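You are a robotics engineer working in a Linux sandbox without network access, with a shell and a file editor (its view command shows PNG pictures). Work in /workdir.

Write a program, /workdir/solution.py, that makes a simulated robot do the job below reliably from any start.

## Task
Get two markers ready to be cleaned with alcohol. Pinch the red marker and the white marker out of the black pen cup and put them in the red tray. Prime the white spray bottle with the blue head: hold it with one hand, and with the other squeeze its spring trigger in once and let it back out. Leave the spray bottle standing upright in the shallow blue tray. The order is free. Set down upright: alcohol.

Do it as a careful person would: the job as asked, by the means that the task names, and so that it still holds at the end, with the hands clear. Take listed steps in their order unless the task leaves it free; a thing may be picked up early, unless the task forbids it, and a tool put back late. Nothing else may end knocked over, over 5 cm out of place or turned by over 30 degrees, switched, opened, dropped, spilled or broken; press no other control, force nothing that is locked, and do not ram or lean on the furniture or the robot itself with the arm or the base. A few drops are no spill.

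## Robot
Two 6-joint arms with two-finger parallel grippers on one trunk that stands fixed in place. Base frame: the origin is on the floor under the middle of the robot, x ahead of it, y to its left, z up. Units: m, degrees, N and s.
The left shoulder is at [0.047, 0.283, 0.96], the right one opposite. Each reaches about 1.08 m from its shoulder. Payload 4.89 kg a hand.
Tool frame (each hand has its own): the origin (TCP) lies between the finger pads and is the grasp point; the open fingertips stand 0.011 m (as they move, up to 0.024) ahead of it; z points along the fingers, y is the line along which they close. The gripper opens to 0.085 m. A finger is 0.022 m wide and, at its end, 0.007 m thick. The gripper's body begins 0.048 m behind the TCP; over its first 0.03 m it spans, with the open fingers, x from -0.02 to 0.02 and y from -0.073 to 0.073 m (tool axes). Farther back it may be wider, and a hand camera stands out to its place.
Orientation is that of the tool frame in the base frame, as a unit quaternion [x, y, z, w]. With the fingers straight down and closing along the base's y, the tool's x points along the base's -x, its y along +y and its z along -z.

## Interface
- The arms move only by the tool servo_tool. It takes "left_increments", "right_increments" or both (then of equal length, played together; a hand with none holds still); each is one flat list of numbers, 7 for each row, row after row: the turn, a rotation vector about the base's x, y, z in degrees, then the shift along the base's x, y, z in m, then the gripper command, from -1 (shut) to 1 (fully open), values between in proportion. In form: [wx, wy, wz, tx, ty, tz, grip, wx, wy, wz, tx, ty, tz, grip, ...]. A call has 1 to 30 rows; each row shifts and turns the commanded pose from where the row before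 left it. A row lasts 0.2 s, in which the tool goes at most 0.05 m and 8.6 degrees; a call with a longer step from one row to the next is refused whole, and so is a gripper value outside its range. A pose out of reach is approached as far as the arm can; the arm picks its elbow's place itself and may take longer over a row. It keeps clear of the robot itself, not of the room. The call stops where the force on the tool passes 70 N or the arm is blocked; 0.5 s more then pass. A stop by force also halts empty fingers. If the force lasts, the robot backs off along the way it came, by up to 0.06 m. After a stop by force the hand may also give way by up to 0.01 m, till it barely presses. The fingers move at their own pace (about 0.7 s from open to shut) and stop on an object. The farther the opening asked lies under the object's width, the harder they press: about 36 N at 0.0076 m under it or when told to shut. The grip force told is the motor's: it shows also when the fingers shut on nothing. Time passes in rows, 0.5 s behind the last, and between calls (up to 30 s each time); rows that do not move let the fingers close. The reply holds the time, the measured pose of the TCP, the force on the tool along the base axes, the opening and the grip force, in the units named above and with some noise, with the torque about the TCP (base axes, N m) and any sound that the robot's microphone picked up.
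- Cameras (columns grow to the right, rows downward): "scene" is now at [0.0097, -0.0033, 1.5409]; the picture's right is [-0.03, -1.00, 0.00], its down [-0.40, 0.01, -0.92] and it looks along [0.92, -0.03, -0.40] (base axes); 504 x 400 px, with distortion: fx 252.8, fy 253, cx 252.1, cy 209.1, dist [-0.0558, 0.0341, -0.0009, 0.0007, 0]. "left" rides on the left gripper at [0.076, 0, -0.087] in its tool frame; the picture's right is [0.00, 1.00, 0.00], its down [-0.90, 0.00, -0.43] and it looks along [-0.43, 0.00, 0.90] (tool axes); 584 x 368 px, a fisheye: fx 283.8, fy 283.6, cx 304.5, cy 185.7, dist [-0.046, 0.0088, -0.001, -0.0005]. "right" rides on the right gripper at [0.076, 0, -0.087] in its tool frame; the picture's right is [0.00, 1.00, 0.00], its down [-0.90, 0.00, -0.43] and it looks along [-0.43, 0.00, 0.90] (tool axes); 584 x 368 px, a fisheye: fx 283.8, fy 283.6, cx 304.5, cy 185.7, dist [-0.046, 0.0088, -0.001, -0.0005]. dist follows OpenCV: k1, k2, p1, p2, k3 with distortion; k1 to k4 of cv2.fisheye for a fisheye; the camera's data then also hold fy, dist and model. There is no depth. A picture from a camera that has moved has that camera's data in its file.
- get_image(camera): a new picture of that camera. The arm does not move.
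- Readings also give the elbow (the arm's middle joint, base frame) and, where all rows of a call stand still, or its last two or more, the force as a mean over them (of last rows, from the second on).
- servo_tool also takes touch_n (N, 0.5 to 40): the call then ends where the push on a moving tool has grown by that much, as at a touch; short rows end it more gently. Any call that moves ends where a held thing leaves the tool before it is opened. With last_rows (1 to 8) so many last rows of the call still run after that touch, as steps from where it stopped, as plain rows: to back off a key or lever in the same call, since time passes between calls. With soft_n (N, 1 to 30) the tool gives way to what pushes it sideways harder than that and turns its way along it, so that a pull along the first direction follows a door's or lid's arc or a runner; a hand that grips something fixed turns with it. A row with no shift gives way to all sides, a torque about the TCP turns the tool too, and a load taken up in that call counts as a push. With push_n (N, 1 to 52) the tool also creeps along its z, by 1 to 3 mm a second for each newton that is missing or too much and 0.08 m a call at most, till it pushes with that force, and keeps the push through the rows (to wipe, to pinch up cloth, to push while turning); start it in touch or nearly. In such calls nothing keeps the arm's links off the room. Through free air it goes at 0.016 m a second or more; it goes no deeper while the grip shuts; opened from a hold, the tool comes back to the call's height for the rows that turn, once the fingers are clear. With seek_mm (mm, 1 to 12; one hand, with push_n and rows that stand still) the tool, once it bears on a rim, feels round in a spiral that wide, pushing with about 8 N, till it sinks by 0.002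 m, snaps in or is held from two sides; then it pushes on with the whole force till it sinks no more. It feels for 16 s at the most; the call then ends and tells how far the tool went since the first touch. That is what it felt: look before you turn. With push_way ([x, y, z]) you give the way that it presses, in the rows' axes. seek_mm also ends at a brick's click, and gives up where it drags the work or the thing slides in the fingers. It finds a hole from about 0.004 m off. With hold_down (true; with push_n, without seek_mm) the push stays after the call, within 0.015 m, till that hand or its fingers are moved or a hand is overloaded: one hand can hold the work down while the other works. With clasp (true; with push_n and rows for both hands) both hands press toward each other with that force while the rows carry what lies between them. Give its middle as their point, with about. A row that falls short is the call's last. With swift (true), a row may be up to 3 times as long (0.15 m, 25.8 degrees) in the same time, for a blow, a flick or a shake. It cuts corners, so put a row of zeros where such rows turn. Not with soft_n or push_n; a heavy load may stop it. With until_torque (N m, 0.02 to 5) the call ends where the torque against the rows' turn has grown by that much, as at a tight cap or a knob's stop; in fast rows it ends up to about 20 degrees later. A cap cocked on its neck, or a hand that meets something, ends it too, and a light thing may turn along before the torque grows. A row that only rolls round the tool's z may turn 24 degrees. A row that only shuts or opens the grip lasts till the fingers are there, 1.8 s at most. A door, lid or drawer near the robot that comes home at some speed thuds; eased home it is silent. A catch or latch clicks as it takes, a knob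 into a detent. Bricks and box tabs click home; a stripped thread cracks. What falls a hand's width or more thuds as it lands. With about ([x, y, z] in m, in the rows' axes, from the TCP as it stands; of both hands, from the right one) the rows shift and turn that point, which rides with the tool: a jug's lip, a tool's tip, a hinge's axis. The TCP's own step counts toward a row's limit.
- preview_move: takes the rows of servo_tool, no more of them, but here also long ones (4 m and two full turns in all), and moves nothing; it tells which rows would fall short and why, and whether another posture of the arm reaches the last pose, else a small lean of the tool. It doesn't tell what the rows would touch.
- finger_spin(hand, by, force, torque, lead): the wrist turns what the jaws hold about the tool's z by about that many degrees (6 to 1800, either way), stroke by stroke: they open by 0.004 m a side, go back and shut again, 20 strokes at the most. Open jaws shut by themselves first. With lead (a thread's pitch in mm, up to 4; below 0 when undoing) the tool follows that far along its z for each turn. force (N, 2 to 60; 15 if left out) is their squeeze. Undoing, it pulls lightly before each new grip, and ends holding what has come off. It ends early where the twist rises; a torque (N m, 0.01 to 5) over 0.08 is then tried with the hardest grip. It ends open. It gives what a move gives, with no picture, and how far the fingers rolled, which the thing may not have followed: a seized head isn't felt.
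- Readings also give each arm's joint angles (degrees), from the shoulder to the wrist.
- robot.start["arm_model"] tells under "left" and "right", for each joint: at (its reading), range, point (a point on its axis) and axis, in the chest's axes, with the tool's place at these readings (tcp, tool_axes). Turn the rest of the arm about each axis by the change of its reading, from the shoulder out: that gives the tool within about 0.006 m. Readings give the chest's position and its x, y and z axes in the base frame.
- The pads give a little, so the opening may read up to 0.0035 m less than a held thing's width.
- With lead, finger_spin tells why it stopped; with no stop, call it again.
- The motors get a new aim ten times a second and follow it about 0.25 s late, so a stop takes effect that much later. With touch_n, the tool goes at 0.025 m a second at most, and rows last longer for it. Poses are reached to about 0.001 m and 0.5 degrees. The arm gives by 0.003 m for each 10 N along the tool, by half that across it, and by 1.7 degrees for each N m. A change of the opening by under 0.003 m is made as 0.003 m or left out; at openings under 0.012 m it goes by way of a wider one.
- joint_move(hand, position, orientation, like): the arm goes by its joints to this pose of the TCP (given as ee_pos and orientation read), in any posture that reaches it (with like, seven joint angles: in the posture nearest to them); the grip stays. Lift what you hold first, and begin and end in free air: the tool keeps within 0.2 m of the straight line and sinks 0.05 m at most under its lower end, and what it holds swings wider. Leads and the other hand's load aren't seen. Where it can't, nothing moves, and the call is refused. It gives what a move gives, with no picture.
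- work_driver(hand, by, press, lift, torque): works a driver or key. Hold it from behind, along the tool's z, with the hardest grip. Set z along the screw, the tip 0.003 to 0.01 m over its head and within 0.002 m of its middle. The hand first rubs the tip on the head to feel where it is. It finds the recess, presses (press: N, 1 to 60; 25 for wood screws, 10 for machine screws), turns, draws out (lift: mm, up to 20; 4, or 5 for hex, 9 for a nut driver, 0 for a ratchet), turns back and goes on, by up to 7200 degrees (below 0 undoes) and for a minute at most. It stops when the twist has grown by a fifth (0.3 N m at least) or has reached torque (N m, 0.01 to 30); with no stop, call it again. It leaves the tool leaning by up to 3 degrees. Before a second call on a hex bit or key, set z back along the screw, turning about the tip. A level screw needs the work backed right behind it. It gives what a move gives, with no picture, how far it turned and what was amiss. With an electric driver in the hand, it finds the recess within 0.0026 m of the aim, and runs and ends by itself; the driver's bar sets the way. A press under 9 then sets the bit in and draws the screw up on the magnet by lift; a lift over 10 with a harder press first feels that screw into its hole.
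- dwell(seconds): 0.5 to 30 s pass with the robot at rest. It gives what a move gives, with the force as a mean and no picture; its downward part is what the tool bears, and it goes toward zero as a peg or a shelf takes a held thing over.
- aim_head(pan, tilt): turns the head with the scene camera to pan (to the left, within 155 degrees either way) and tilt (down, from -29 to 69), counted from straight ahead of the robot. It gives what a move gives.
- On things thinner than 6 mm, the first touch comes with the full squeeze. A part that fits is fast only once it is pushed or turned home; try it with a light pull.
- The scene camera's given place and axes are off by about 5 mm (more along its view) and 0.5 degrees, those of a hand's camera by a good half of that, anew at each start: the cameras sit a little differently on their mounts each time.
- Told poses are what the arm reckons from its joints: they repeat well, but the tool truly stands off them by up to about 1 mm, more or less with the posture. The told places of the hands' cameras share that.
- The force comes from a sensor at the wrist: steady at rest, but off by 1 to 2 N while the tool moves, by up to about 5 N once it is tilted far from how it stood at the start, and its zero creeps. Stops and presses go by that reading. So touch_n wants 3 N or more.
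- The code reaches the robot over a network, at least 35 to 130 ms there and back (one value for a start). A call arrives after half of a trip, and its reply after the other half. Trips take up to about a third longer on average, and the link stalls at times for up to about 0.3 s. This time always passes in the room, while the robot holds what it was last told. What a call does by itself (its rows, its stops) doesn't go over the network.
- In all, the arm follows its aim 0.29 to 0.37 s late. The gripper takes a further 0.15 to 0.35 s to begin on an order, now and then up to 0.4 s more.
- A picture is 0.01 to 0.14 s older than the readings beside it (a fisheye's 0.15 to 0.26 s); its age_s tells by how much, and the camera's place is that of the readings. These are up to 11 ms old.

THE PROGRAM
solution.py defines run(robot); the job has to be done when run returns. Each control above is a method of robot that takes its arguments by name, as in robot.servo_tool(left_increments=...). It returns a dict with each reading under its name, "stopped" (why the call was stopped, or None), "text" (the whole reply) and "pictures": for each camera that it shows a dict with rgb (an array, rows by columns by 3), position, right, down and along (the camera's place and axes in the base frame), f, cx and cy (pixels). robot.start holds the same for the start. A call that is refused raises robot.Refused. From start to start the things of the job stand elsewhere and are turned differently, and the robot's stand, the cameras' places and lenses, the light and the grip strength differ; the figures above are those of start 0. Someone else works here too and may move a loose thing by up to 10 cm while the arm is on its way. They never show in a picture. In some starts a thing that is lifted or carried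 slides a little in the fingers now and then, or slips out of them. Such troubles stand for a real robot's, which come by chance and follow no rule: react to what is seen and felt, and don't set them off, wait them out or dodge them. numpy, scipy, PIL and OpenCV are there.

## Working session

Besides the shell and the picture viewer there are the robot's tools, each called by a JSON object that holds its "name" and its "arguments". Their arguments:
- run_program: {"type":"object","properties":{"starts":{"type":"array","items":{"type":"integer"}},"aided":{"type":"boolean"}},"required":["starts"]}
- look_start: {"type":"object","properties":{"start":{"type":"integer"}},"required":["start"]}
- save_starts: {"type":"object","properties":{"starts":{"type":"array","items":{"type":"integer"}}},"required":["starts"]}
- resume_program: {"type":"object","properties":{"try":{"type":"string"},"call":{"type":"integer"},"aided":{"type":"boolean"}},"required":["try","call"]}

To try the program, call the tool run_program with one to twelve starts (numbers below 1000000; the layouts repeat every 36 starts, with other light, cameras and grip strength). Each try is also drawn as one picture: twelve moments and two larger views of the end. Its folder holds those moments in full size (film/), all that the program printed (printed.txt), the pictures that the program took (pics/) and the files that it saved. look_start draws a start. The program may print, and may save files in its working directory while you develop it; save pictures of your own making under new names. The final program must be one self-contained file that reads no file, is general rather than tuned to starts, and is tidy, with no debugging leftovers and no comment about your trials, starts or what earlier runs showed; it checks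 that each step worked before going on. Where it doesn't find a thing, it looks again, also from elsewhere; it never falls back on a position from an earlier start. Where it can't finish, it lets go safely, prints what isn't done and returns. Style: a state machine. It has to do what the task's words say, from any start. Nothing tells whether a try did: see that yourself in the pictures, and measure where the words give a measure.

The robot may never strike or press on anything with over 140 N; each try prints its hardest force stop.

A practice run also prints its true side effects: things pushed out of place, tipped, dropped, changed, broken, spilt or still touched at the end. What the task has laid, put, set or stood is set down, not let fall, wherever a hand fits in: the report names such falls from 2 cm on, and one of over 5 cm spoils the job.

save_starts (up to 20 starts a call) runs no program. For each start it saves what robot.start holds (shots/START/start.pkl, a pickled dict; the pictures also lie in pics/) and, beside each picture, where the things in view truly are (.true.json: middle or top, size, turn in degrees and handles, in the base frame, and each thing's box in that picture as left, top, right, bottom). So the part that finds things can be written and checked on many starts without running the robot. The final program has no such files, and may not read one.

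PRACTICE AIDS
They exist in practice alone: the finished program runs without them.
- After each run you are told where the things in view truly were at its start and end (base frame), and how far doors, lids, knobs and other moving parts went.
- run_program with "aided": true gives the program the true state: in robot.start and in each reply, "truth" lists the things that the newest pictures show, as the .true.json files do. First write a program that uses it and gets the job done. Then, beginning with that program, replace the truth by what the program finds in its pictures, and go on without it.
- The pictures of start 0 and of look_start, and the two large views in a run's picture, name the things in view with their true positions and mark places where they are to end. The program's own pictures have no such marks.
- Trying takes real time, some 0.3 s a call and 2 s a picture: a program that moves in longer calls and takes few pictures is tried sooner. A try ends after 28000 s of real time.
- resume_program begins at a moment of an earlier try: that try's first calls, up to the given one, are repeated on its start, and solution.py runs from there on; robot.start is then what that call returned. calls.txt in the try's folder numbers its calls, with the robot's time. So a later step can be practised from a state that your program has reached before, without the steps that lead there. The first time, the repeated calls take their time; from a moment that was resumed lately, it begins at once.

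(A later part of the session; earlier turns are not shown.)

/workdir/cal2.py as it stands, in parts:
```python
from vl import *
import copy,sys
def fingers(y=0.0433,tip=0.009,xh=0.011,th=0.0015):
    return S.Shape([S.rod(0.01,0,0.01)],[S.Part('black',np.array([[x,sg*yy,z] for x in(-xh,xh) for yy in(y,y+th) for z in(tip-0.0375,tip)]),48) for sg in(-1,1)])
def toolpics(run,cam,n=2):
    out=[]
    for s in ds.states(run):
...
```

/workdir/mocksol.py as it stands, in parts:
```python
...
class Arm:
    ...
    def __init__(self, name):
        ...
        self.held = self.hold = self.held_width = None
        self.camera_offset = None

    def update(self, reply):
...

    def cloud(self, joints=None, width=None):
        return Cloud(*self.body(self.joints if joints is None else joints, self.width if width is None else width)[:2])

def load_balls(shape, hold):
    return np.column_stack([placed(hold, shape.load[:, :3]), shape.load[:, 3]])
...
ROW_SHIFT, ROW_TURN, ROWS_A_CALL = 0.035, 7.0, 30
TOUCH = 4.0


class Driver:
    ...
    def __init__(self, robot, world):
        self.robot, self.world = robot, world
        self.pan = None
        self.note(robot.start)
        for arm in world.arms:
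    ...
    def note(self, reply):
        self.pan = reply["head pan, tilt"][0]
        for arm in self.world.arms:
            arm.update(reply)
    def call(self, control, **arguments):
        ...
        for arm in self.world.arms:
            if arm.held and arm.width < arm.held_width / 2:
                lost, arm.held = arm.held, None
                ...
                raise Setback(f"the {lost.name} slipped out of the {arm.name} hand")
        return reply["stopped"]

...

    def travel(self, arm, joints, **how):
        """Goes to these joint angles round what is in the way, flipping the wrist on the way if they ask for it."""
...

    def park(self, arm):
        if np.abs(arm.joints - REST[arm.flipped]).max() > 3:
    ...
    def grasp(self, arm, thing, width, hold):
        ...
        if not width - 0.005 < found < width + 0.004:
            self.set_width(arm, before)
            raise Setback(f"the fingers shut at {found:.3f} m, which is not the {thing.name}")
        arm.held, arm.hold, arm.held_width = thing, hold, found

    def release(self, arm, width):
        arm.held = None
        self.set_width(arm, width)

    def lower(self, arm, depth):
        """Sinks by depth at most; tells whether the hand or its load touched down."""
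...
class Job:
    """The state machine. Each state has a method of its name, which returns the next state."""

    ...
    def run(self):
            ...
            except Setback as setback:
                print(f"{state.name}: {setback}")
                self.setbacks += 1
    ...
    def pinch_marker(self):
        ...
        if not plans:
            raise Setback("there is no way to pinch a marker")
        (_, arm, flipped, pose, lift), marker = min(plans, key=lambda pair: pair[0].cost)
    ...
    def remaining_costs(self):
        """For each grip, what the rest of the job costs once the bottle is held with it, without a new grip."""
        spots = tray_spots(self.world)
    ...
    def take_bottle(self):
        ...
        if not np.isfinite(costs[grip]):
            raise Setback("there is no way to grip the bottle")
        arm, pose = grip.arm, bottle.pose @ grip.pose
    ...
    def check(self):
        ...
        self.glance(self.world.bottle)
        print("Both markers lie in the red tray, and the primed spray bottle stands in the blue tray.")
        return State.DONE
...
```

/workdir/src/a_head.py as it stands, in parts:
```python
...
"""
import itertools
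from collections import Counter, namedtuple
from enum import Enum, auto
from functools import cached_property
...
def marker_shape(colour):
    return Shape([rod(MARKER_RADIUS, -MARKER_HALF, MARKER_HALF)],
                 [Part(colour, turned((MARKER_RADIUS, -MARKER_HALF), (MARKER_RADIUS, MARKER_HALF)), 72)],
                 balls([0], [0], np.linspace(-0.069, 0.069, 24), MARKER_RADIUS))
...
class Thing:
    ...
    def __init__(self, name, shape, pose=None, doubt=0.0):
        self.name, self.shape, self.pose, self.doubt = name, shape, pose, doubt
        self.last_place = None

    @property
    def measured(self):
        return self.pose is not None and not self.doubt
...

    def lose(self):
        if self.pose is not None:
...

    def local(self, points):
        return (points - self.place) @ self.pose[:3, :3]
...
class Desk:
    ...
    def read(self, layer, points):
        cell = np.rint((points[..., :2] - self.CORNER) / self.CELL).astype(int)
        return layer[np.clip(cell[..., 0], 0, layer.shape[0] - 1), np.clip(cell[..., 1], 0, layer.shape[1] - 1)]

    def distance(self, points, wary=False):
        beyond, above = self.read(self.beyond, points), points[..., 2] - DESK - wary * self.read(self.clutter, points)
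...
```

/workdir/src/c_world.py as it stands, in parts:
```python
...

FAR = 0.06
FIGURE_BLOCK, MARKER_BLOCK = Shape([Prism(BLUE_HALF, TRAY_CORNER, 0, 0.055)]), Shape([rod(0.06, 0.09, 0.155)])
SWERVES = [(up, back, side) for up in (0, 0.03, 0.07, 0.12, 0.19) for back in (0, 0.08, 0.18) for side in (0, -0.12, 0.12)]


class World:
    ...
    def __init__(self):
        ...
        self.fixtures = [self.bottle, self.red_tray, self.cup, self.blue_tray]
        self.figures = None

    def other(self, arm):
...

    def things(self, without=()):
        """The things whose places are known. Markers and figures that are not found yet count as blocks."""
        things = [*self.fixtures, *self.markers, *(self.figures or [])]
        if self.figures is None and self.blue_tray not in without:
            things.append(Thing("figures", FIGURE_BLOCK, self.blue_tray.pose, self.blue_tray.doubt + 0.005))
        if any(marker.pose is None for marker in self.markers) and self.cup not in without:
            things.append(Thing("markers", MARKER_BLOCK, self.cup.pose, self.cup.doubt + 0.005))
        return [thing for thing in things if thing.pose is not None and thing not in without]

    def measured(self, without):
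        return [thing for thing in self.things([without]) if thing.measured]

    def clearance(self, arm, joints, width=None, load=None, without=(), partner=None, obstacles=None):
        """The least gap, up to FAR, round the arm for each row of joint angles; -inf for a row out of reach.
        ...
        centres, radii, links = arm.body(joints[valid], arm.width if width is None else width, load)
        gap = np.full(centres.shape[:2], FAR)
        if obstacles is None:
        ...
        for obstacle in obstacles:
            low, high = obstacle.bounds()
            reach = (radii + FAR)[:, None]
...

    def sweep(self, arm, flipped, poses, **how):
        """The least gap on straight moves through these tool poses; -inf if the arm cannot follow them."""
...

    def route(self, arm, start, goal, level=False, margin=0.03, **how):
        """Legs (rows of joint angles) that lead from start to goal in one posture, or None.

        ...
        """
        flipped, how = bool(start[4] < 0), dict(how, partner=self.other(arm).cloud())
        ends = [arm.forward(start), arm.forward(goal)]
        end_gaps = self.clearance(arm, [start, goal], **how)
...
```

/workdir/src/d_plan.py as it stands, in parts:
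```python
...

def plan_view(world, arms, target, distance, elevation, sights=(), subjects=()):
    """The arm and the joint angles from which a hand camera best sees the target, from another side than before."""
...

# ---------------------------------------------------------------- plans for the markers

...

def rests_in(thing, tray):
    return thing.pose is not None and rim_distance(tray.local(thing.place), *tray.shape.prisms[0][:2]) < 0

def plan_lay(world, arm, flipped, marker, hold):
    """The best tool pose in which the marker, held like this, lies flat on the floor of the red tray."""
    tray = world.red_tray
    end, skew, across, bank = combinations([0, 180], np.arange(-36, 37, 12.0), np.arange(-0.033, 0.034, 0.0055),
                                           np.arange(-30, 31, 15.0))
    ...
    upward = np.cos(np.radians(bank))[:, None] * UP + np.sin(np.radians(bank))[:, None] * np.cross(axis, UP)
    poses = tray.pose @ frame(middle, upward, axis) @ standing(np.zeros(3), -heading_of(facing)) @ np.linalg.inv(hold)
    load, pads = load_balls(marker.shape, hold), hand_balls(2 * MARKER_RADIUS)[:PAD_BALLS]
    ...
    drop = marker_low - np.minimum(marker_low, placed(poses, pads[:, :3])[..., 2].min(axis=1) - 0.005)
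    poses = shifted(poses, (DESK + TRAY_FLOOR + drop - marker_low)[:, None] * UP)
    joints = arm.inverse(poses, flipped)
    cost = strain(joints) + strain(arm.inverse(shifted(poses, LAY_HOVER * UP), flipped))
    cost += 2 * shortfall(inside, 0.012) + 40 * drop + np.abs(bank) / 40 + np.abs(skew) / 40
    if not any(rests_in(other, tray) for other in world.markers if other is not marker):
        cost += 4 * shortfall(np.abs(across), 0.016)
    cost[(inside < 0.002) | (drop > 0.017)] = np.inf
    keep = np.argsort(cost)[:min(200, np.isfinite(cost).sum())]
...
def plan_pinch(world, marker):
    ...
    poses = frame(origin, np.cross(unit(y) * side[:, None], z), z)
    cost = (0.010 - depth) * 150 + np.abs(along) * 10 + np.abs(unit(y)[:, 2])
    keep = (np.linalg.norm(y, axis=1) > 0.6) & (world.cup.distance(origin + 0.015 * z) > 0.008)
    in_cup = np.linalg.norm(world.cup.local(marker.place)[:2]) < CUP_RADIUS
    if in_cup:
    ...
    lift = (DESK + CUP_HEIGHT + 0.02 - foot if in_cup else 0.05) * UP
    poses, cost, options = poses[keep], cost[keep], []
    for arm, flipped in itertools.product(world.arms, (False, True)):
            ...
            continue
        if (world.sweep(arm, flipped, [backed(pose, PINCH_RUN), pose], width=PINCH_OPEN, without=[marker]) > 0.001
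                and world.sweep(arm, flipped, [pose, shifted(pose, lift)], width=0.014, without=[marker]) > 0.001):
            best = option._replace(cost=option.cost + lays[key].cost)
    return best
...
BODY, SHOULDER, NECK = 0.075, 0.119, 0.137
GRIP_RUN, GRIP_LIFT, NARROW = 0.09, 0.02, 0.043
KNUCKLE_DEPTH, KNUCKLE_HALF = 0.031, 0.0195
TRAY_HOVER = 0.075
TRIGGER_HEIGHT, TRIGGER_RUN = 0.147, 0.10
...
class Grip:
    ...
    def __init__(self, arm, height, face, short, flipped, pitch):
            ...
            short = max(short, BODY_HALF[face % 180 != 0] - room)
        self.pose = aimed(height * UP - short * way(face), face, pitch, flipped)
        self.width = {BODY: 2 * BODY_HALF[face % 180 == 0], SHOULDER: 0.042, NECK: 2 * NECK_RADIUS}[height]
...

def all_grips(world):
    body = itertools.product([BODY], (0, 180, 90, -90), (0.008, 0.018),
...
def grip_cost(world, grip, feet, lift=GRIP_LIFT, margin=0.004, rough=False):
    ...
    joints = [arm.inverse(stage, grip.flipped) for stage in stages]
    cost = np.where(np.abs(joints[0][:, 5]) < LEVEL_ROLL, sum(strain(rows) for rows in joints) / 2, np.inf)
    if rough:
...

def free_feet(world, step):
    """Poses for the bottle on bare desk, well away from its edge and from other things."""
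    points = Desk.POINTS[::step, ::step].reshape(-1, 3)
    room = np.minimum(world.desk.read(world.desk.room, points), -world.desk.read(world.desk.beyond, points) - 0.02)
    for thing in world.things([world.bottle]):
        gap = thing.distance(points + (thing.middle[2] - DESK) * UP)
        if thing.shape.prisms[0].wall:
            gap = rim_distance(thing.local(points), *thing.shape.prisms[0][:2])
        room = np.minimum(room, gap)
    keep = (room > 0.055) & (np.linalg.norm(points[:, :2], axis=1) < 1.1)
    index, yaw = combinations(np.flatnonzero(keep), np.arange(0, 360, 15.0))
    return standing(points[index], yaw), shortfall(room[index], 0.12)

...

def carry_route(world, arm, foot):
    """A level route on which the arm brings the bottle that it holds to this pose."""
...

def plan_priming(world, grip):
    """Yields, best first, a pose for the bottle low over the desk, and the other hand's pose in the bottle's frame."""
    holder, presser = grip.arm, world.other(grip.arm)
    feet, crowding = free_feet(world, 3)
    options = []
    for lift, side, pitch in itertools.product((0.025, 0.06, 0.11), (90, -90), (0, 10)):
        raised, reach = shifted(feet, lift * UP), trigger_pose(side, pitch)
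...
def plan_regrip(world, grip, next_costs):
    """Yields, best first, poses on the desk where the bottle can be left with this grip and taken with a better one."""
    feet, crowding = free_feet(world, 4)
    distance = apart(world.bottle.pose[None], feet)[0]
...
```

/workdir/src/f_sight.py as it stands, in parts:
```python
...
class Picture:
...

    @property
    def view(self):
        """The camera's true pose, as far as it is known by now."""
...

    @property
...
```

View /workdir/v/a0.png

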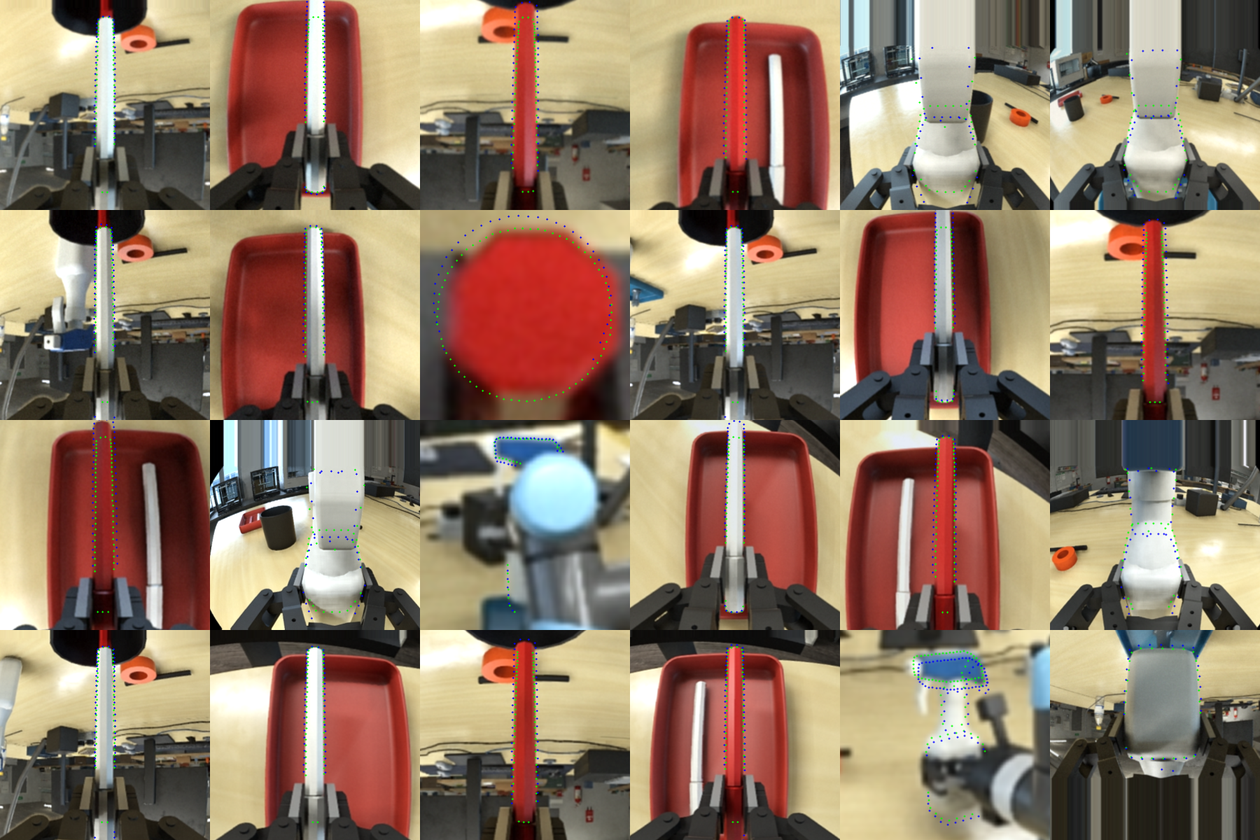

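```bash
cd /workdir && cp -r src src_v1 && python3 - <<'EOF'
def sub(s,old,new):
    assert s.count(old)==1,(s.count(old),old)
    return s.replace(old,new)
def between(s,a,b): return s[s.index(a):s.index(b,s.index(a))]

# ---- things
p='src/a_head.py'; s=open(p).read()
s=sub(s,"import itertools\nfrom collections import Counter, namedtuple\n","import copy\nimport itertools\nfrom collections import namedtuple\nfrom contextlib import suppress\n")
s=sub(s,'''turned((MARKER_RADIUS, -MARKER_HALF), (MARKER_RADIUS, MARKER_HALF)), 72)]''','''turned((0.0064, -MARKER_HALF), (0.0064, MARKER_HALF)), 72)]''')
s=sub(s,"        self.last_place = None\n","        self.misses = []\n")
s=sub(s,between(s,"    def lose(self):","    def local("),'''    @property
    def lowest(self):
        return self.bounds()[0][2] + self.doubt

''')
open(p,'w').write(s)

# ---- arms
p='src/b_arm.py'; s=open(p).read()
s=sub(s,"        self.camera_offset = None\n","")
s=sub(s,between(s,"    def cloud(self","def load_balls"),'''    def cloud(self, joints=None, width=None, load=None):
        """The room that the arm takes up, as it stands or at rows of joint angles."""
        joints = np.atleast_2d(self.joints if joints is None else joints)
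        centres, radii, _ = self.body(joints, self.width if width is None else width, load)
        return Cloud(centres.reshape(-1, 3), np.tile(radii, len(joints)))


''')
open(p,'w').write(s)

# ---- world
p='src/c_world.py'; s=open(p).read()
s=sub(s,between(s,"FAR = 0.06","SWERVES"),'''FAR = 0.06
ROUGH, SLIGHT = 0.035, 0.005
SAG = 0.035  # A load may slide down in the fingers, so it is carried that much higher over other things.
FIGURES = Shape([Prism(BLUE_HALF, TRAY_CORNER, 0, FIGURE_HEIGHT)])
''')
s=sub(s,"        self.figures = None\n","        self.figures = []\n        self.random, self.unrest = np.random.default_rng(0), 0.0\n")
s=sub(s,between(s,"    def things(self","    def measured("),'''    def things(self, without=()):
        """The things whose places are known. Till the blue tray is measured, its figures count as one block."""
        tray = self.blue_tray
        things = [*self.fixtures, *self.markers]
        if tray.measured:
            things += self.figures
        elif tray not in without:
            things.append(Thing("figures", FIGURES, tray.pose, tray.doubt))
        return [thing for thing in things if thing.pose is not None and thing not in without]

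''')
s=sub(s,'''    def clearance(self, arm, joints, width=None, load=None, without=(), partner=None, obstacles=None):''','''    def mistrust(self, thing):
        """Takes a thing, and what lies in it, to be only roughly where it was."""
        held = [arm.held for arm in self.arms]
        for other in self.things(held):
            if other is thing or thing.shape.prisms[0].wall and thing.surrounds(other.place):
                other.doubt = ROUGH

    def whim(self, count):
        """Chance costs. They grow with the setbacks, so that a plan which has failed is not made again."""
        return self.unrest * self.random.random(count)

    def clearance(self, arm, joints, width=None, load=None, without=(), partner=None, sag=0.0):''')
s=sub(s,between(s,"        gap = np.full(centres.shape[:2], FAR)","            low, high = obstacle.bounds()"),'''        gap = np.minimum(FAR, self.desk.distance(centres, wary=radii > 0.015) - radii - 0.01 * (radii > 0.045))
        hand, inner = slice(links + PAD_BALLS, None), slice(INNER_BALLS)
        own = np.linalg.norm(centres[:, hand, None] - centres[:, None, inner], axis=-1)
        gap[:, 0] = np.minimum(gap[:, 0], np.min(own - radii[hand, None] - radii[inner], axis=(1, 2)) + 0.01)
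        if load is not None and sag:
            centres = np.concatenate([centres, centres[:, -len(load):] - sag * UP], axis=1)
            radii, gap = np.append(radii, load[:, 3]), np.hstack([gap, gap[:, -len(load):]])
        other = self.other(arm)
        partner = partner or other.cloud(None if other.held else REST[other.flipped])
        for obstacle in self.things([*without, arm.held]) + [self.trunk, partner]:
''')
s=sub(s,between(s,"    def sweep(self","    def route("),'''    def sweep(self, arm, flipped, start, goal, **how):
        """The gaps along a straight move of the tool; -inf if the arm cannot follow it."""
        joints = arm.inverse(line(start, goal), flipped)
        if not np.all(np.abs(np.diff(joints, axis=0)) < 25):
            return np.array([-np.inf])
        return self.clearance(arm, joints, **how)

''')
s=sub(s,"    def route(self, arm, start, goal, level=False, margin=0.03, **how):",'    def route(self, arm, goal, level=False):')
s=sub(s,'"""Legs (rows of joint angles) that lead from start to goal in one posture, or None.','"""Legs (rows of joint angles) that lead the arm to the goal in its present posture, or None.')
s=sub(s,'''        flipped, how = bool(start[4] < 0), dict(how, partner=self.other(arm).cloud())
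''','''        if np.isnan(goal[0]):
            return None
        start, flipped, margin = arm.joints, arm.flipped, 0.02 if arm.held else 0.03
        how = dict(load=arm.load, partner=self.other(arm).cloud(), sag=SAG)
''')
open(p,'w').write(s)

# ---- plans
p='src/d_plan.py'; s=open(p).read()
s=sub(s,between(s,"def plan_view(","# ---------------------------------------------------------------- plans for the markers"),'''def plan_view(world, arms, target, distance, elevation, subjects=(), sights=(), legs=None):
    """The arm and the joint angles from which a hand camera best sees the target, from another side than before.

    With legs, on which the other arm brings its load there, the view keeps clear of them and is from that hand's side.
    """
    heading, slope, span, off = combinations(np.arange(0, 360, 15.0), [15, 25, 35, 45, 55, 65],
                                             distance * np.array([1, 1.25, 1.6, 2.1]), [-10, 4, -22])
    sight = way(heading, slope)
    cost = np.abs(slope - elevation) / 30 + 2 * np.log(span / distance) + np.abs(off + 10) / 20 + world.whim(len(off))
    for earlier in sights:
        cost += 6 * shortfall(np.degrees(np.arccos(np.clip(sight @ earlier, -1, 1))), 45)
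    rays = target - np.linspace(0.1, 1, 14)[:, None, None] * span[:, None] * sight
    for thing in world.things(subjects):
        if thing.bounds()[1][2] > target[2]:
            cost += 4 * shortfall(np.maximum(thing.distance(rays).min(axis=0), 0), 0.035)
    partner = None
    if legs:
        holder, path = world.other(arms[0]), np.vstack(legs)
        partner = holder.cloud(np.vstack([path[::3], path[-1]]), load=holder.load)
        gaps = holder.cloud(path[-1]).distance(rays[3:].reshape(-1, 3)).reshape(-1, len(span)).min(axis=0)
        cost += 6 * shortfall(np.maximum(gaps, 0), 0.05) + 5 * shortfall(np.abs(sight @ holder.forward(path[-1])[:3, 1]), 0.8)
    options = []
    for arm, flipped, camera_up in itertools.product(arms, (False, True), (False, True)):
        poses = aimed(rays[-1], heading, slope - (CAMERA_TILT + off) * (1 if camera_up else -1), camera_up)
        joints = arm.inverse(shifted(poses, -poses[:, :3, :3] @ CAMERA_AT), flipped)
        travel = np.linalg.norm(np.nan_to_num(joints - (arm.joints if flipped == arm.flipped else REST[flipped])), axis=1)
        total = cost + strain(joints) + 1.5 * (flipped != arm.flipped) + travel / 200
        best = np.argsort(total)[:min(150, np.isfinite(total).sum())]
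        clear = world.clearance(arm, joints[best], OPEN, partner=partner) > 0.045
        options += [(total[i], arm, joints[i]) for i in best[clear]]
    if not options:
        raise Setback("no hand camera gets a view")
    return min(options, key=lambda option: option[0])[1:]


''')
s=sub(s,between(s,"def rests_in(","def plan_lay("),"")
s=sub(s,between(s,"def plan_lay(","    end, skew"),'''def plan_lay(world, arm, flipped, marker, hold, site):
    """The best tool pose in which the marker, held like this, lies flat in the red tray or on a site of its size."""
''')
s=sub(s,"poses = tray.pose @ frame(middle","poses = site @ frame(middle")
s=sub(s,"(DESK + TRAY_FLOOR + drop - marker_low)","(world.floor(site[:3, 3])[2] + drop - marker_low)")
s=sub(s,'''np.abs(bank) / 40 + np.abs(skew) / 40
    if not any(rests_in(other, tray) for other in world.markers if other is not marker):''','''np.abs(bank) / 40 + np.abs(skew) / 40 + world.whim(len(end))
    if not any(world.red_tray.surrounds(other.place) for other in world.things([marker]) if other in world.markers):''')
s=sub(s,"    cost[(inside < 0.002) | (drop > 0.017)] = np.inf","    cost += 5 * (drop > 0.017)\n    cost[(inside < 0.002) | (drop > 0.04)] = np.inf")
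s=sub(s,"np.abs(unit(y)[:, 2])\n","np.abs(unit(y)[:, 2]) + world.whim(len(y))\n")
s=sub(s,between(s,"    in_cup = np","    poses, cost, options"),'''    lift = 0.05 * UP
    if world.cup.surrounds(marker.place):
        keep &= origin[:, 2] > DESK + CUP_HEIGHT + 0.02
        lift = (DESK + CUP_HEIGHT + SAG + 0.01 - marker.lowest) * UP
''')
s=sub(s,"plan_lay(world, arm, flipped, marker, hold)\n","plan_lay(world, arm, flipped, marker, hold, world.red_tray.pose)\n")
s=sub(s,between(s,"        if (world.sweep(arm","            best = option._replace"),'''        if min(*world.sweep(arm, flipped, backed(pose, PINCH_RUN), pose, width=PINCH_OPEN, without=[marker]),
               *world.sweep(arm, flipped, pose, shifted(pose, lift), width=2 * MARKER_RADIUS, without=[marker])) > 0.001:
''')
s=sub(s,"GRIP_RUN, GRIP_LIFT, NARROW = 0.09, 0.02, 0.043","GRIP_RUN, GRIP_LIFT, NARROW = 0.09, 0.04, 0.043")
s=sub(s,"TRAY_HOVER = 0.075","TRAY_HOVER = 0.065")
s=sub(s,'''def all_grips(world):''','''    def slid(self):
        """This grip as the bottle now sits in the fingers."""
        grip = copy.copy(self)
        grip.pose = np.linalg.inv(self.arm.hold)
        distance, angle = apart(grip.pose, self.first_pose)
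        grip.frees_trigger = self.frees_trigger and distance < 0.012 and angle < 10
        return grip


def all_grips(world):''')
s=s.replace("        return True\n\n\n    def slid","        return True\n\n    def slid")
s=sub(s,"        self.pose = aimed(height * UP","        self.pose = self.first_pose = aimed(height * UP")
s=sub(s,"    cost = np.where(np.abs(joints[0][:, 5]) < LEVEL_ROLL, sum(","    carries = (np.abs(joints[0][:, 5]) < LEVEL_ROLL) | (feet[:, 2, 2] < 0.9)\n    cost = np.where(carries, sum(")
s=sub(s,'''def free_feet(world, step):
    """Poses for the bottle on bare desk, well away from its edge and from other things."""''','''def free_feet(world, held, step, radius=0.055):
    """Poses on bare desk, well away from its edge and from other things, and how crowded they are."""''')
s=sub(s,"    for thing in world.things([world.bottle]):\n        gap = thing.distance(points + ","    for thing in world.things([held]):\n        gap = thing.distance(points + ")
s=sub(s,"*thing.shape.prisms[0][:2])\n        room =","*thing.shape.prisms[0][:2]) - thing.doubt\n        room =")
s=sub(s,"keep = (room > 0.055)","keep = (room > radius)")
s=sub(s,"shortfall(room[index], 0.12)","shortfall(room[index], radius + 0.065) + world.whim(len(index)) / 2")
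s=sub(s,"free_feet(world, 3)","free_feet(world, world.bottle, 3)")
s=sub(s,"free_feet(world, 4)","free_feet(world, world.bottle, 4)")
s=sub(s,"itertools.product((0.025, 0.06, 0.11), (90","itertools.product((GRIP_LIFT, 0.07, 0.11), (90")
s=sub(s,between(s,"def carry_route(","def plan_priming("),"")
s+='''

def plan_lay_aside(world, arm):
    """The tool pose in which the arm lays the marker that it holds on bare desk nearby, or None."""
    sites, crowding = free_feet(world, arm.held, 4, MARKER_HALF + 0.03)
    for site in sites[np.argsort(crowding + 3 * apart(arm.held.pose[None], sites)[0])[:400:7]]:
        if lay := plan_lay(world, arm, arm.flipped, arm.held, arm.hold, site):
            return lay
    return None
'''
open(p,'w').write(s)

# ---- driver
p='src/e_drive.py'; s=open(p).read()
s=sub(s,"TOUCH = 4.0\n","TOUCH, BUMP = 4.0, 8.0\n")
s=sub(s,"        self.pan = None\n","")
s=sub(s,'''        self.pan = reply["head pan, tilt"][0]\n''',"")
s=sub(s,between(s,"            if arm.held and arm.width <",'        return reply["stopped"]'),'''            thing = arm.held
            if thing and arm.width < 0.3 * arm.held_width:
                arm.held = None
                thing.pose, thing.doubt = shifted(thing.pose, (DESK - thing.lowest) * UP), ROUGH
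                raise Setback(f"the {thing.name} slipped out of the {arm.name} hand")
            if thing and arm.width < arm.held_width - 0.008:
                arm.held_width = arm.width
                raise Setback(f"the {thing.name} has slid far in the {arm.name} hand")
''')
s=sub(s,between(s,"    def travel(self","    def park("),'''    def travel(self, arm, joints):
        """Goes to these joint angles round what is in the way, flipping the wrist on the way if they ask for it."""
        flipped = bool(joints[4] < 0)
        if np.isnan(joints[0]):
            raise Setback(f"a pose is out of the {arm.name} arm's reach")
        if flipped != arm.flipped:
            self.travel(arm, GATE[arm.flipped])
            gate = arm.forward(GATE[flipped])
            self.call(self.robot.joint_move, hand=arm.name, position=gate[:3, 3].tolist(),
                      orientation=Rotation.from_matrix(gate[:3, :3]).as_quat().tolist(),
                      like=np.insert(GATE[flipped], 2, 0).tolist())
            if flipped != arm.flipped:
                raise Setback(f"the {arm.name} wrist did not flip")
        self.follow(arm, self.world.route(arm, joints))

    def feel(self, arm, pose, force=BUMP, step=0.005):
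        """Goes slowly and straight to the pose; tells whether the hand or its load touched something on the way."""
        poses = line(arm.pose, pose, max(step, apart(arm.pose, pose)[0] / (ROWS_A_CALL - 3)))
        return self.servo(arm, np.concatenate([poses[1:], poses[-1:]]), touch_n=force) is not None

    def back_out(self, arm):
        """Draws a hand that is close to something back or up, whichever leads into the clear."""
        if self.world.clearance(arm, arm.joints, load=arm.load)[0] < 0.035:
            goals = [shifted(arm.pose, 0.06 * UP)] + [backed(arm.pose, GRIP_RUN)] * (not arm.held)
            gaps = [self.world.sweep(arm, arm.flipped, arm.pose, goal, load=arm.load) for goal in goals]
            self.feel(arm, goals[np.argmax([gap.mean() + gap.min() for gap in gaps])])

''')
s=sub(s,'''            self.set_width(arm, before)
            raise''','''            self.set_width(arm, before)
            self.world.mistrust(thing)
            raise''')
s=sub(s,'''    def release(self, arm, width):
        arm.held = None
''','''    def release(self, arm, width):
        arm.held.doubt, arm.held = SLIGHT, None
''')
s=s[:s.index("    def lower(self")]+'''    def aim_head(self, pan):
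        self.call(self.robot.aim_head, pan=float(pan), tilt=35.0)


'''
open(p,'w').write(s)

# ---- sight
p='src/f_sight.py'; s=open(p).read()
s=sub(s,"FOUND, SURE, CALIBRATED = 0.2, 0.45, 0.6","GONE, FOUND, SURE, CALIBRATED = 0.16, 0.25, 0.45, 0.6")
s=sub(s,"np.array([0.006, 0, 0.006, 0, 4, 0])","np.array([0.003, 0, 0.006, 0, 4, 0])")
s=sub(s,between(s,"    def shoot(self","    def map_desk("),'''    def shoot(self, camera):
        """A new picture. Where it shows the open fingers' pads, they tell how the camera sits on its hand."""
        arms, mount = self.world.arms, self.mounts[camera]
        picture = Picture(self.robot.get_image(camera=camera)["pictures"][camera], mount, [arm.cloud() for arm in arms])
        for arm in arms:
            if arm.name == camera and arm.width > OPEN - 0.001 and mount.score < CALIBRATED:
                view = picture.view
                fit = refine(PADS, arm.pose, [picture], ON_MOUNT, None, view, rounds=16)
                if fit.score > max(mount.score, SURE):
                    mount.offset = np.linalg.inv(picture.told) @ arm.pose @ np.linalg.inv(fit.pose) @ view
                    mount.score = fit.score
        return picture

''')
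s=sub(s,"\n\n\ndef grid(","\nON_MOUNT = np.array([0.003, 0.003, 0.005, 0, 0, 0.3])\n\n\ndef grid(")
s=sub(s,'''grid(near, NEAR, 0.005)
''','''grid(near, NEAR, 0.005)
        for miss in thing.misses * (near is None):
            places = places[np.linalg.norm(places - miss, axis=1) > 0.08]
''')
s=sub(s,'''    def find_figures(self, pictures):''','''    def locate(self, thing, pictures):
        if fit := self.find(thing, pictures):
            thing.pose, thing.doubt = fit.pose, ROUGH

    def measure(self, thing, pictures):
        if fit := self.find(thing, pictures, thing.place):
            thing.pose, thing.doubt, thing.misses = fit.pose, 0.0, []
            if thing is self.world.blue_tray:
                self.find_figures(pictures)

    def find_figures(self, pictures):''')
s=sub(s,"for other in world.things()):\n                figure.pose","for other in world.measured(None)):\n                figure.pose")
s=sub(s,"(fit.score < FOUND or apart","(fit.score < GONE or apart")
s=s[:s.index("    def measure_hold(")]+'''    def measure_hold(self, arm, pictures):
        """Finds out from a side view how the held thing sits in the fingers by now; returns how far it has slid."""
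        thing, fits = arm.held, []
        closing, axis = arm.pose[:3, 1], thing.pose[:3, 2]
        for slide, turn in itertools.product((0, 0.02, 0.04, 0.07), (0, -20, 20)):
            pose = arm.pose @ twist(np.array([0, 0, 0, 0, turn, 0.0])) @ arm.hold
            pose = shifted(pose, -slide * np.sign(axis[2] + 0.5) * pose[:3, 2])
            pivot = frame(arm.pose[:3, 3], unit(np.cross(closing, pose[:3, 2])), pose[:3, 2])
            fits.append(self.fit(thing, pictures, IN_FINGERS, pose, pivot))
        here = self.fit(thing, pictures, FREE / 5)
        best = max(fits, key=lambda fit: fit.score * fit.shown ** 0.5)
        if best.score < max(here.score + 0.05, FOUND):
            return 0.0
        slide = thing.shape.offset(best.pose, thing.pose)
        thing.pose, arm.hold = best.pose, np.linalg.inv(arm.pose) @ best.pose
        return slide


'''
open(p,'w').write(s)
EOF
cat > src/g_job.py <<'EOF'
# ---------------------------------------------------------------- the job

class State(Enum):
    SURVEY = auto()
    SEARCH = auto()
    MEASURE = auto()
    CHOOSE = auto()
    PINCH_MARKER = auto()
    LAY_MARKER = auto()
    TAKE_BOTTLE = auto()
    PRIME_BOTTLE = auto()
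    STAND_BOTTLE = auto()
    PUT_ASIDE = auto()
    RECOVER = auto()
    FINISH = auto()
    DONE = auto()


MOST_SETBACKS, MOST_STEPS = 14, 220
SQUEEZE, SQUEEZED = 0.040, (0.044, 0.055)


class Job:
    """The state machine. Each state has a method of its name, which returns the next state."""

    def __init__(self, robot):
        self.world = World()
        self.driver = Driver(robot, self.world)
        self.eyes = Eyes(robot, self.world)
        self.front = robot.start["head pan, tilt"][0]
        self.grips, self.grip = all_grips(self.world), None
        self.set_down, self.primed = set(), False
        self.mapped = False

    def run(self):
        state, setbacks, steps = State.SEARCH, 0, 0
        while state is not State.DONE:
            steps += 1
            if setbacks > MOST_SETBACKS or steps > MOST_STEPS:
                state = State.FINISH
            try:
                state = getattr(self, state.name.lower())()
            except Setback as setback:
                print(f"{state.name}: {setback}")
                state, setbacks = State.RECOVER, setbacks + 1
                self.world.unrest = min(0.3 * setbacks, 2.0)

    def choose(self):
        world = self.world
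        things = world.fixtures + world.markers
        if any(thing.pose is None for thing in things):
            return State.SEARCH
        if not all(thing.measured for thing in things):
            return State.MEASURE
        if not all(self.delivered(marker, world.red_tray) for marker in world.markers):
            return State.PINCH_MARKER
        if not (self.primed and self.delivered(world.bottle, world.blue_tray)):
            return State.TAKE_BOTTLE
        return State.FINISH

    def delivered(self, thing, tray):
        """Whether the thing was set down by hand and is seen to rest in the tray, the bottle upright."""
        return (thing in self.set_down and thing.measured and np.all(tray.surrounds(placed(thing.pose, thing.shape.load[:, :3])))
                and (thing.upright or thing is not self.world.bottle))

    # Looking

    @property
    def holder(self):
        return next((arm for arm in self.world.arms if arm.held), None)

    def park_others(self, arm=None):
        for other in self.world.arms:
            if other is not arm and not other.held:
                self.driver.park(other)

    def glance(self, turn=0.0):
        self.driver.aim_head(self.front + turn)
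        return self.eyes.shoot("scene")

    def inspect(self, target, distance, elevation, subjects=(), count=3):
        """Pictures of a place, taken by a hand camera from different sides."""
        arms, pictures = self.world.arms, []
        for _ in range(count):
            sights = [unit(target - picture.position) for picture in pictures]
            arm, joints = plan_view(self.world, arms, target, distance, elevation, subjects, sights)
            arms = [arm]
            self.park_others(arm)
            self.driver.travel(arm, joints)
            self.driver.set_width(arm, OPEN)
            pictures.append(self.eyes.shoot(arm.name))
        return pictures

    def confirm(self, thing, pictures):
        if self.eyes.has_moved(thing, pictures, 0.012):
            self.world.mistrust(thing)
            raise Setback(f"the {thing.name} is not where it was")

    def survey(self):
        """Checks from the head that nothing has been moved, and places anew what has."""
        self.park_others()
        pictures = [self.glance()]
        for thing in self.world.things([self.holder and self.holder.held]):
            if thing in self.world.fixtures:
                if thing.doubt < ROUGH and self.eyes.has_moved(thing, pictures, 0.04):
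                    self.world.mistrust(thing)
                if thing.doubt == ROUGH:
                    self.eyes.locate(thing, pictures)
        return State.PUT_ASIDE if self.holder else State.CHOOSE

    def search(self):
        """Looks for what is missing: from the head, then with a hand camera from high over the desk."""
        world = self.world
        self.park_others()
        for turns in ((25, 0, -25), (-65, -45), (45, 65)):
            if missing := [thing for thing in world.fixtures if thing.pose is None]:
                pictures = [self.glance(turn) for turn in turns]
                if not self.mapped:
                    self.eyes.map_desk(pictures)
                    self.mapped = True
                for thing in missing:
                    self.eyes.locate(thing, pictures)
        for marker in world.markers:
            if marker.pose is None and not marker.misses and world.cup.pose is not None:
                marker.pose, marker.doubt = shifted(world.cup.pose, MARKER_HALF * UP), ROUGH
        for turn, reach in itertools.product((0, 28, -28), (0.7, 0.95)):
            if missing := [thing for thing in world.fixtures + world.markers if thing.pose is None]:
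                pictures = self.inspect(reach * way(self.front + turn) + DESK * UP, 0.45, 65, count=1)
                for thing in missing:
                    self.eyes.locate(thing, pictures)
        for thing in world.fixtures + world.markers:
            if thing.pose is None:
                thing.misses = []
                raise Setback(f"the {thing.name} is nowhere to be seen")
        return State.CHOOSE

    def measure(self):
        """Measures the first thing whose pose is in doubt, and the markers beside it."""
        world = self.world
        thing = next(thing for thing in world.fixtures + world.markers if not thing.measured)
        place, tall = world.floor(thing.middle), thing.middle[2] > DESK + 0.04
        markers = [marker for marker in world.markers if np.linalg.norm(world.floor(marker.place) - place) < 0.06]
        pictures = self.inspect(place + 0.11 * tall * UP, 0.27, 35 if tall else 60, [thing, *markers])
        for subject in [thing, *markers]:
            if not subject.measured:
                self.eyes.measure(subject, pictures)
        if not thing.measured:
            thing.pose = None
            thing.misses.append(place)
            raise Setback(f"the {thing.name} is not where it should be")
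        return State.CHOOSE

    # Carrying

    def first_route(self, poses):
        """The number of the first of these tool poses to which the held thing can be carried, and the legs that lead there."""
        arm = self.holder
        level = arm.held is self.world.bottle and arm.held.pose[2, 2] > 0.9
        for number, pose in enumerate(poses):
            if legs := self.world.route(arm, arm.inverse(pose, arm.flipped), level):
                return number, legs
        raise Setback(f"there is no way to carry the {arm.held.name}")

    def carry_in_view(self, legs):
        """Carries the held thing to where the other hand's camera waits for it, and returns that camera's pictures."""
        arm, viewer = self.holder, self.world.other(self.holder)
        target = placed(arm.forward(legs[-1][-1]), arm.load[:, :3]).mean(axis=0)
        try:
            _, joints = plan_view(self.world, [viewer], target, 0.3, 25, [arm.held], legs=legs)
        except Setback:
            joints = REST[viewer.flipped]
        self.driver.travel(viewer, joints)
        self.driver.set_width(viewer, OPEN)
        self.driver.follow(arm, legs)
        return [self.eyes.shoot(viewer.name)]

    def has_slid(self, pictures):
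        arm = self.holder
        slide = self.eyes.measure_hold(arm, pictures)
        if arm.held is self.world.bottle:
            self.grip = self.grip.slid()
        return slide > 0.006

    def let_down(self, pose, tray=None):
        """Lowers the held thing till it is borne, at about this pose of the tool, lets go and draws the hand clear."""
        driver, arm = self.driver, self.holder
        thing = arm.held
        early = driver.feel(arm, shifted(pose, 0.012 * UP), TOUCH)
        if early and tray:
            self.world.mistrust(tray)
            raise Setback(f"the {thing.name} touched something above the floor of the {tray.name}")
        if not early and not driver.feel(arm, shifted(pose, -0.015 * UP), TOUCH, step=0.002):
            raise Setback(f"the {thing.name} did not touch down")
        driver.straight(arm, shifted(arm.pose, 0.0007 * UP))
        self.set_down.add(thing)
        if thing is self.world.bottle:
            driver.release(arm, self.grip.opening)
            driver.straight(arm, backed(arm.pose, GRIP_RUN), 0.3)
        else:
            driver.release(arm, PINCH_RELEASE)
            driver.straight(arm, shifted(arm.pose, LAY_HOVER * UP))

    def put_aside(self):
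        """Puts the held thing on bare desk, where it can be taken anew."""
        world, arm = self.world, self.holder
        self.has_slid(self.carry_in_view([np.array([arm.joints] * 2)]))
        self.park_others()
        if arm.held is world.bottle:
            feet = plan_regrip(world, self.grip, self.remaining_costs())
            poses, hover = [foot @ self.grip.pose for foot in itertools.islice(feet, 8)], GRIP_LIFT
        else:
            poses, hover = [lay.pose for lay in itertools.islice(plan_lay_aside(world, arm), 4)], LAY_HOVER
        number, legs = self.first_route(shifted(pose, hover * UP) for pose in poses)
        self.driver.follow(arm, legs)
        self.let_down(poses[number])
        return State.SURVEY

    # The markers

    def pinch_marker(self):
        world, driver = self.world, self.driver
        waiting = [marker for marker in world.markers if not self.delivered(marker, world.red_tray)]
        plans = [(plan, marker) for marker in waiting if (plan := plan_pinch(world, marker))]
        if not plans:
            for marker in waiting:
                self.set_down.add(marker)
                marker.doubt = SLIGHT
            raise Setback("there is no way to pinch a marker")
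        (_, arm, flipped, pose, lift), marker = min(plans, key=lambda pair: pair[0].cost)
        self.park_others(arm)
        driver.travel(arm, arm.inverse(backed(pose, PINCH_RUN), flipped))
        driver.set_width(arm, PINCH_OPEN)
        self.confirm(marker, [self.eyes.shoot(arm.name)])
        hold = np.linalg.inv(pose) @ marker.pose
        self.take(arm, marker, pose, 2 * MARKER_RADIUS, hold)
        for other in waiting:
            other.doubt = SLIGHT * (other is not marker)
        driver.straight(arm, shifted(arm.pose, lift))
        return State.LAY_MARKER

    def take(self, arm, thing, pose, width, hold):
        self.set_down.discard(thing)
        if self.driver.feel(arm, pose):
            self.world.mistrust(thing)
            raise Setback(f"the hand bumped into something at the {thing.name}")
        self.driver.grasp(arm, thing, width, hold)

    def lay_marker(self):
        world, arm = self.world, self.holder
        lay = plan_lay(world, arm, arm.flipped, arm.held, arm.hold, world.red_tray.pose)
        if not lay:
            raise Setback("there is no way to lay the marker in the tray")
        pictures = self.carry_in_view(self.first_route([shifted(lay.pose, LAY_HOVER * UP)])[1])
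        if self.has_slid(pictures):
            return State.LAY_MARKER
        self.confirm(world.red_tray, [self.eyes.shoot(arm.name)])
        self.let_down(lay.pose, world.red_tray)
        return State.SURVEY

    # The bottle

    def remaining_costs(self):
        """For each grip, what the rest of the job costs once the bottle is held with it, without a new grip."""
        spots = tray_spots(self.world) if self.world.blue_tray.measured else None
        return {grip: grip.cost + (plan_stand(self.world, grip, spots)[0] if spots else 0)
                if self.primed or grip.frees_trigger else np.inf for grip in self.grips}

    def take_bottle(self):
        world, driver, bottle = self.world, self.driver, self.world.bottle
        rest = self.remaining_costs()
        regrip = min(*rest.values(), 100) + REGRIP_COST
        costs = [2 * grip_cost(world, grip, bottle.pose[None])[0]
                 + min(rest[grip], regrip + grip.cost + 1.5 * (not grip.frees_trigger and not self.primed))
                 for grip in self.grips] + world.whim(len(self.grips))
        if not np.isfinite(costs.min()):
            world.mistrust(bottle)
            raise Setback("there is no way to grip the bottle")
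        grip = self.grip = self.grips[costs.argmin()]
        arm, pose = grip.arm, bottle.pose @ grip.pose
        self.park_others(arm)
        driver.travel(arm, arm.inverse(backed(pose, GRIP_RUN), grip.flipped))
        driver.set_width(arm, grip.opening)
        self.confirm(bottle, [self.eyes.shoot(arm.name)])
        self.take(arm, bottle, pose, grip.width, np.linalg.inv(grip.pose))
        driver.straight(arm, shifted(arm.pose, GRIP_LIFT * UP))
        if self.primed:
            return State.STAND_BOTTLE
        return State.PRIME_BOTTLE if grip.frees_trigger else State.PUT_ASIDE

    def prime_bottle(self):
        world, driver, bottle = self.world, self.driver, self.world.bottle
        holder, presser = self.holder, world.other(self.holder)
        driver.travel(presser, REST[True])
        driver.set_width(presser, OPEN)
        plans = list(itertools.islice(plan_priming(world, self.grip), 6))
        number, legs = self.first_route(foot @ self.grip.pose for foot, _ in plans)
        reach = plans[number][1]
        driver.follow(holder, legs)
        driver.travel(presser, presser.inverse(bottle.pose @ backed(reach, TRIGGER_RUN), True))
        self.has_slid([self.eyes.shoot(presser.name)])
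        if not self.grip.frees_trigger:
            return State.PUT_ASIDE
        driver.straight(presser, bottle.pose @ backed(reach, TRIGGER_RUN))
        if driver.feel(presser, bottle.pose @ reach, TOUCH):
            raise Setback("the hand bumped into the bottle")
        try:
            driver.set_width(presser, SQUEEZE)
        finally:
            width = presser.width
            self.primed = SQUEEZED[0] < width < SQUEEZED[1]
            driver.set_width(presser, OPEN)
        driver.straight(presser, backed(presser.pose, TRIGGER_RUN), 0.3)
        if not self.primed:
            raise Setback(f"the trigger did not go in: the fingers shut at {width:.3f} m")
        driver.park(presser)
        return State.STAND_BOTTLE

    def stand_bottle(self):
        world = self.world
        cost, foot = plan_stand(world, self.grip, tray_spots(world))
        if foot is None or cost + self.grip.cost > min(self.remaining_costs().values()) + REGRIP_COST + 1:
            return State.PUT_ASIDE
        pictures = self.carry_in_view(self.first_route([shifted(foot, TRAY_HOVER * UP) @ self.grip.pose])[1])
        if self.has_slid(pictures):
            return State.STAND_BOTTLE
        self.confirm(world.blue_tray, pictures)
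        self.let_down(foot @ self.grip.pose, world.blue_tray)
        return State.SURVEY

    # What goes wrong, and the end

    def recover(self):
        for arm in sorted(self.world.arms, key=lambda arm: bool(arm.held)):
            self.driver.back_out(arm)
        return State.SURVEY

    def finish(self):
        """Lets go of what is still held, parks the arms, and tells what is done."""
        world = self.world
        for _ in range(2):
            if self.holder:
                with suppress(Setback):
                    self.put_aside()
        for arm in world.arms:
            with suppress(Setback):
                if arm.held:
                    self.driver.feel(arm, shifted(arm.pose, (DESK - 0.02 - arm.held.lowest) * UP), TOUCH)
                    self.driver.release(arm, min(arm.width + 0.02, OPEN))
                    self.driver.back_out(arm)
                self.driver.park(arm)
        undone = [f"the {marker.name} is not in the red tray" for marker in world.markers
                  if not self.delivered(marker, world.red_tray)]
        undone += ["the spray bottle is not primed"] * (not self.primed)
        undone += ["the spray bottle does not stand in the blue tray"] * (not self.delivered(world.bottle, world.blue_tray))
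        print("Not done: " + "; ".join(undone) + "." if undone else
              "Both markers lie in the red tray, and the primed spray bottle stands in the blue tray.")
        return State.DONE


def run(robot):
    Job(robot).run()
EOF
python3 - <<'EOF'
p='/workdir/src/d_plan.py'; s=open(p).read()
s=s.replace('''    """The tool pose in which the arm lays the marker that it holds on bare desk nearby, or None."""''','''    """Yields ways for the arm to lay the marker that it holds on bare desk nearby."""''').replace("            return lay\n    return None\n","            yield lay\n\n\n")
open(p,'w').write(s)
EOF
cat > build.sh <<'EOF'
#!/bin/bash
cd /workdir
CORE="src/a_head.py src/b_arm.py src/c_world.py src/d_plan.py src/e_drive.py src/f_sight.py src/g_job.py"
case $1 in
mock) cat $CORE dev/logged.py dev/truth_eyes.py dev/tail.py > mocksol.py;;
dev) cat $CORE dev/logged.py dev/watch.py dev/tail.py $2 > solution.py;;
final) cat $CORE > solution.py;;
esac
EOF
cat > dev/truth_eyes.py <<'EOF'
# ---- development only: perception from the true state
class Shot:
    def __init__(s, d): s.position = np.array(d["position"])
class Eyes:
    def __init__(s, robot, world):
        s.robot, s.world = robot, world
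    def shoot(s, camera):
        return Shot(s.robot.get_image(camera=camera)["pictures"][camera])
    def true_pose(s, thing):
        seen = s.robot.seen; w = s.world
        def foot(t, z=DESK): return standing(np.array([*t["centre"][:2], z]), t["yaw"])
        if thing is w.bottle: return true_bottle(seen)
        if thing is w.red_tray: return foot(seen["red tray"][0])
        if thing is w.blue_tray: return foot(seen["drip tray"][0])
        if thing is w.cup: return foot(seen["pen cup"][0])
        ms = seen["marker pen"]
        if thing.doubt == SLIGHT and not thing.upright: return thing.pose
        ms = [t for t in ms if t["tilt"] < 5]
        d = np.array([-0.021, 0.012, 0]) @ standing(np.zeros(3), s.turn)[:3, :3].T
        return standing(np.array(max(ms, key=lambda t: np.dot(t["centre"], d) * (1 if thing.name[0] == "w" else -1))["centre"]))
    def map_desk(s, pictures):
        w = s.world; cup = s.true_pose(w.cup)[:3, 3]
        s.turn = turn = -45 if cup[1] < -0.2 else 0
        P = (Desk.POINTS - cup) @ standing(np.zeros(3), turn)[:3, :3]
        top = (P[..., 0] > -0.29) & (P[..., 1] < 0.62) & (P[..., 0] < 0.9) & (P[..., 1] > -1.1)
        bare = top & (np.hypot(P[..., 0] - 0.21, P[..., 1] + 0.02) > 0.09) & (P[..., 0] < 0.5)
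        w.desk = Desk(top, bare)
    def locate(s, thing, pictures): thing.pose, thing.doubt = s.true_pose(thing), ROUGH
    def measure(s, thing, pictures):
        log("   view", thing.name, [(round(float(np.linalg.norm(p.position - thing.middle)), 2), int(heading_of(thing.middle - p.position))) for p in pictures])
        thing.pose, thing.doubt = s.true_pose(thing), 0.0
        if thing is s.world.blue_tray:
            s.world.figures = [Thing("figure", FIGURE, standing(np.array([*t["centre"][:2], DESK + TRAY_FLOOR]))) for t in s.robot.seen["wet resin figure"]]
    def has_moved(s, thing, pictures, tolerance): return False
    def measure_hold(s, arm, pictures):
        d = arm.held.middle - pictures[0].position
        log(f"SIDE {np.linalg.norm(d):.2f}/{abs(unit(d) @ arm.pose[:3, 1]):.2f}")
        return 0.0
EOF
./build.sh mock && OMP_NUM_THREADS=1 python3 mock.py -v 0 | grep -v "^  \[\|^        " | cut -c1-400
```

```text
== search
   cpu 0.1
== choose
   cpu 0.0
== measure
   view spray bottle [(0.27, 104), (0.34, 44), (0.27, 0)]
   cpu 0.3
== choose
   cpu 0.0
== measure
   view red tray [(0.26, 14), (0.26, -45), (0.33, 0)]
   cpu 0.3
== choose
   cpu 0.0
== measure
   view pen cup [(0.31, -29), (0.31, -90), (0.36, 14)]
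   view white marker [(0.29, -29), (0.29, -90), (0.35, 14)]
   view red marker [(0.29, -29), (0.29, -90), (0.35, 14)]
   cpu 0.3
== choose
   cpu 0.0
== measure
   view blue tray [(0.26, -15), (0.26, 89), (0.26, -120)]
   cpu 0.4
== choose
   cpu 0.0
== pinch_marker
   cpu 0.2
== lay_marker
SIDE 0.63/0.88
   cpu 0.3
== survey
   cpu 0.0
== choose
   cpu 0.0
== measure
   view white marker [(0.26, 0), (0.26, -60), (0.26, 75)]
   cpu 0.3
== choose
   cpu 0.0
== measure
   view red marker [(0.29, -74), (0.29, -14), (0.3, 30)]
   cpu 0.3
== choose
   cpu 0.0
== pinch_marker
   cpu 0.1
== lay_marker
SIDE 0.63/0.97
   cpu 0.2
== survey
   cpu 0.1
== choose
   cpu 0.0
== measure
   view red marker [(0.26, 15), (0.26, 74), (0.26, -59)]
   cpu 0.3
== choose
   cpu 0.0
== take_bottle
   cpu 1.1
== prime_bottle
SIDE 0.22/0.85
   cpu 0.5
== stand_bottle
SIDE 0.62/0.92
   cpu 2.9
== survey
   cpu 0.1
== choose
   cpu 0.0
== measure
   view spray bottle [(0.27, -15), (0.27, 60), (0.27, -74)]
   cpu 0.3
== choose
   cpu 0.0
== finish
Both markers lie in the red tray, and the primed spray bottle stands in the blue tray.
   cpu 0.0

0 10s robot 387s searc measu measu measu measu pinch lay_m surve measu measu pinch lay_m surve measu take_ prime stand surve measu finis ['SIDE 0.63/0.88', 'SIDE 0.63/0.97', 'SIDE 0.22/0.85', 'SIDE 0.62/0.92', 'Both markers lie in the red tray, and the primed spray bottle stands in the blue tray.']
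```

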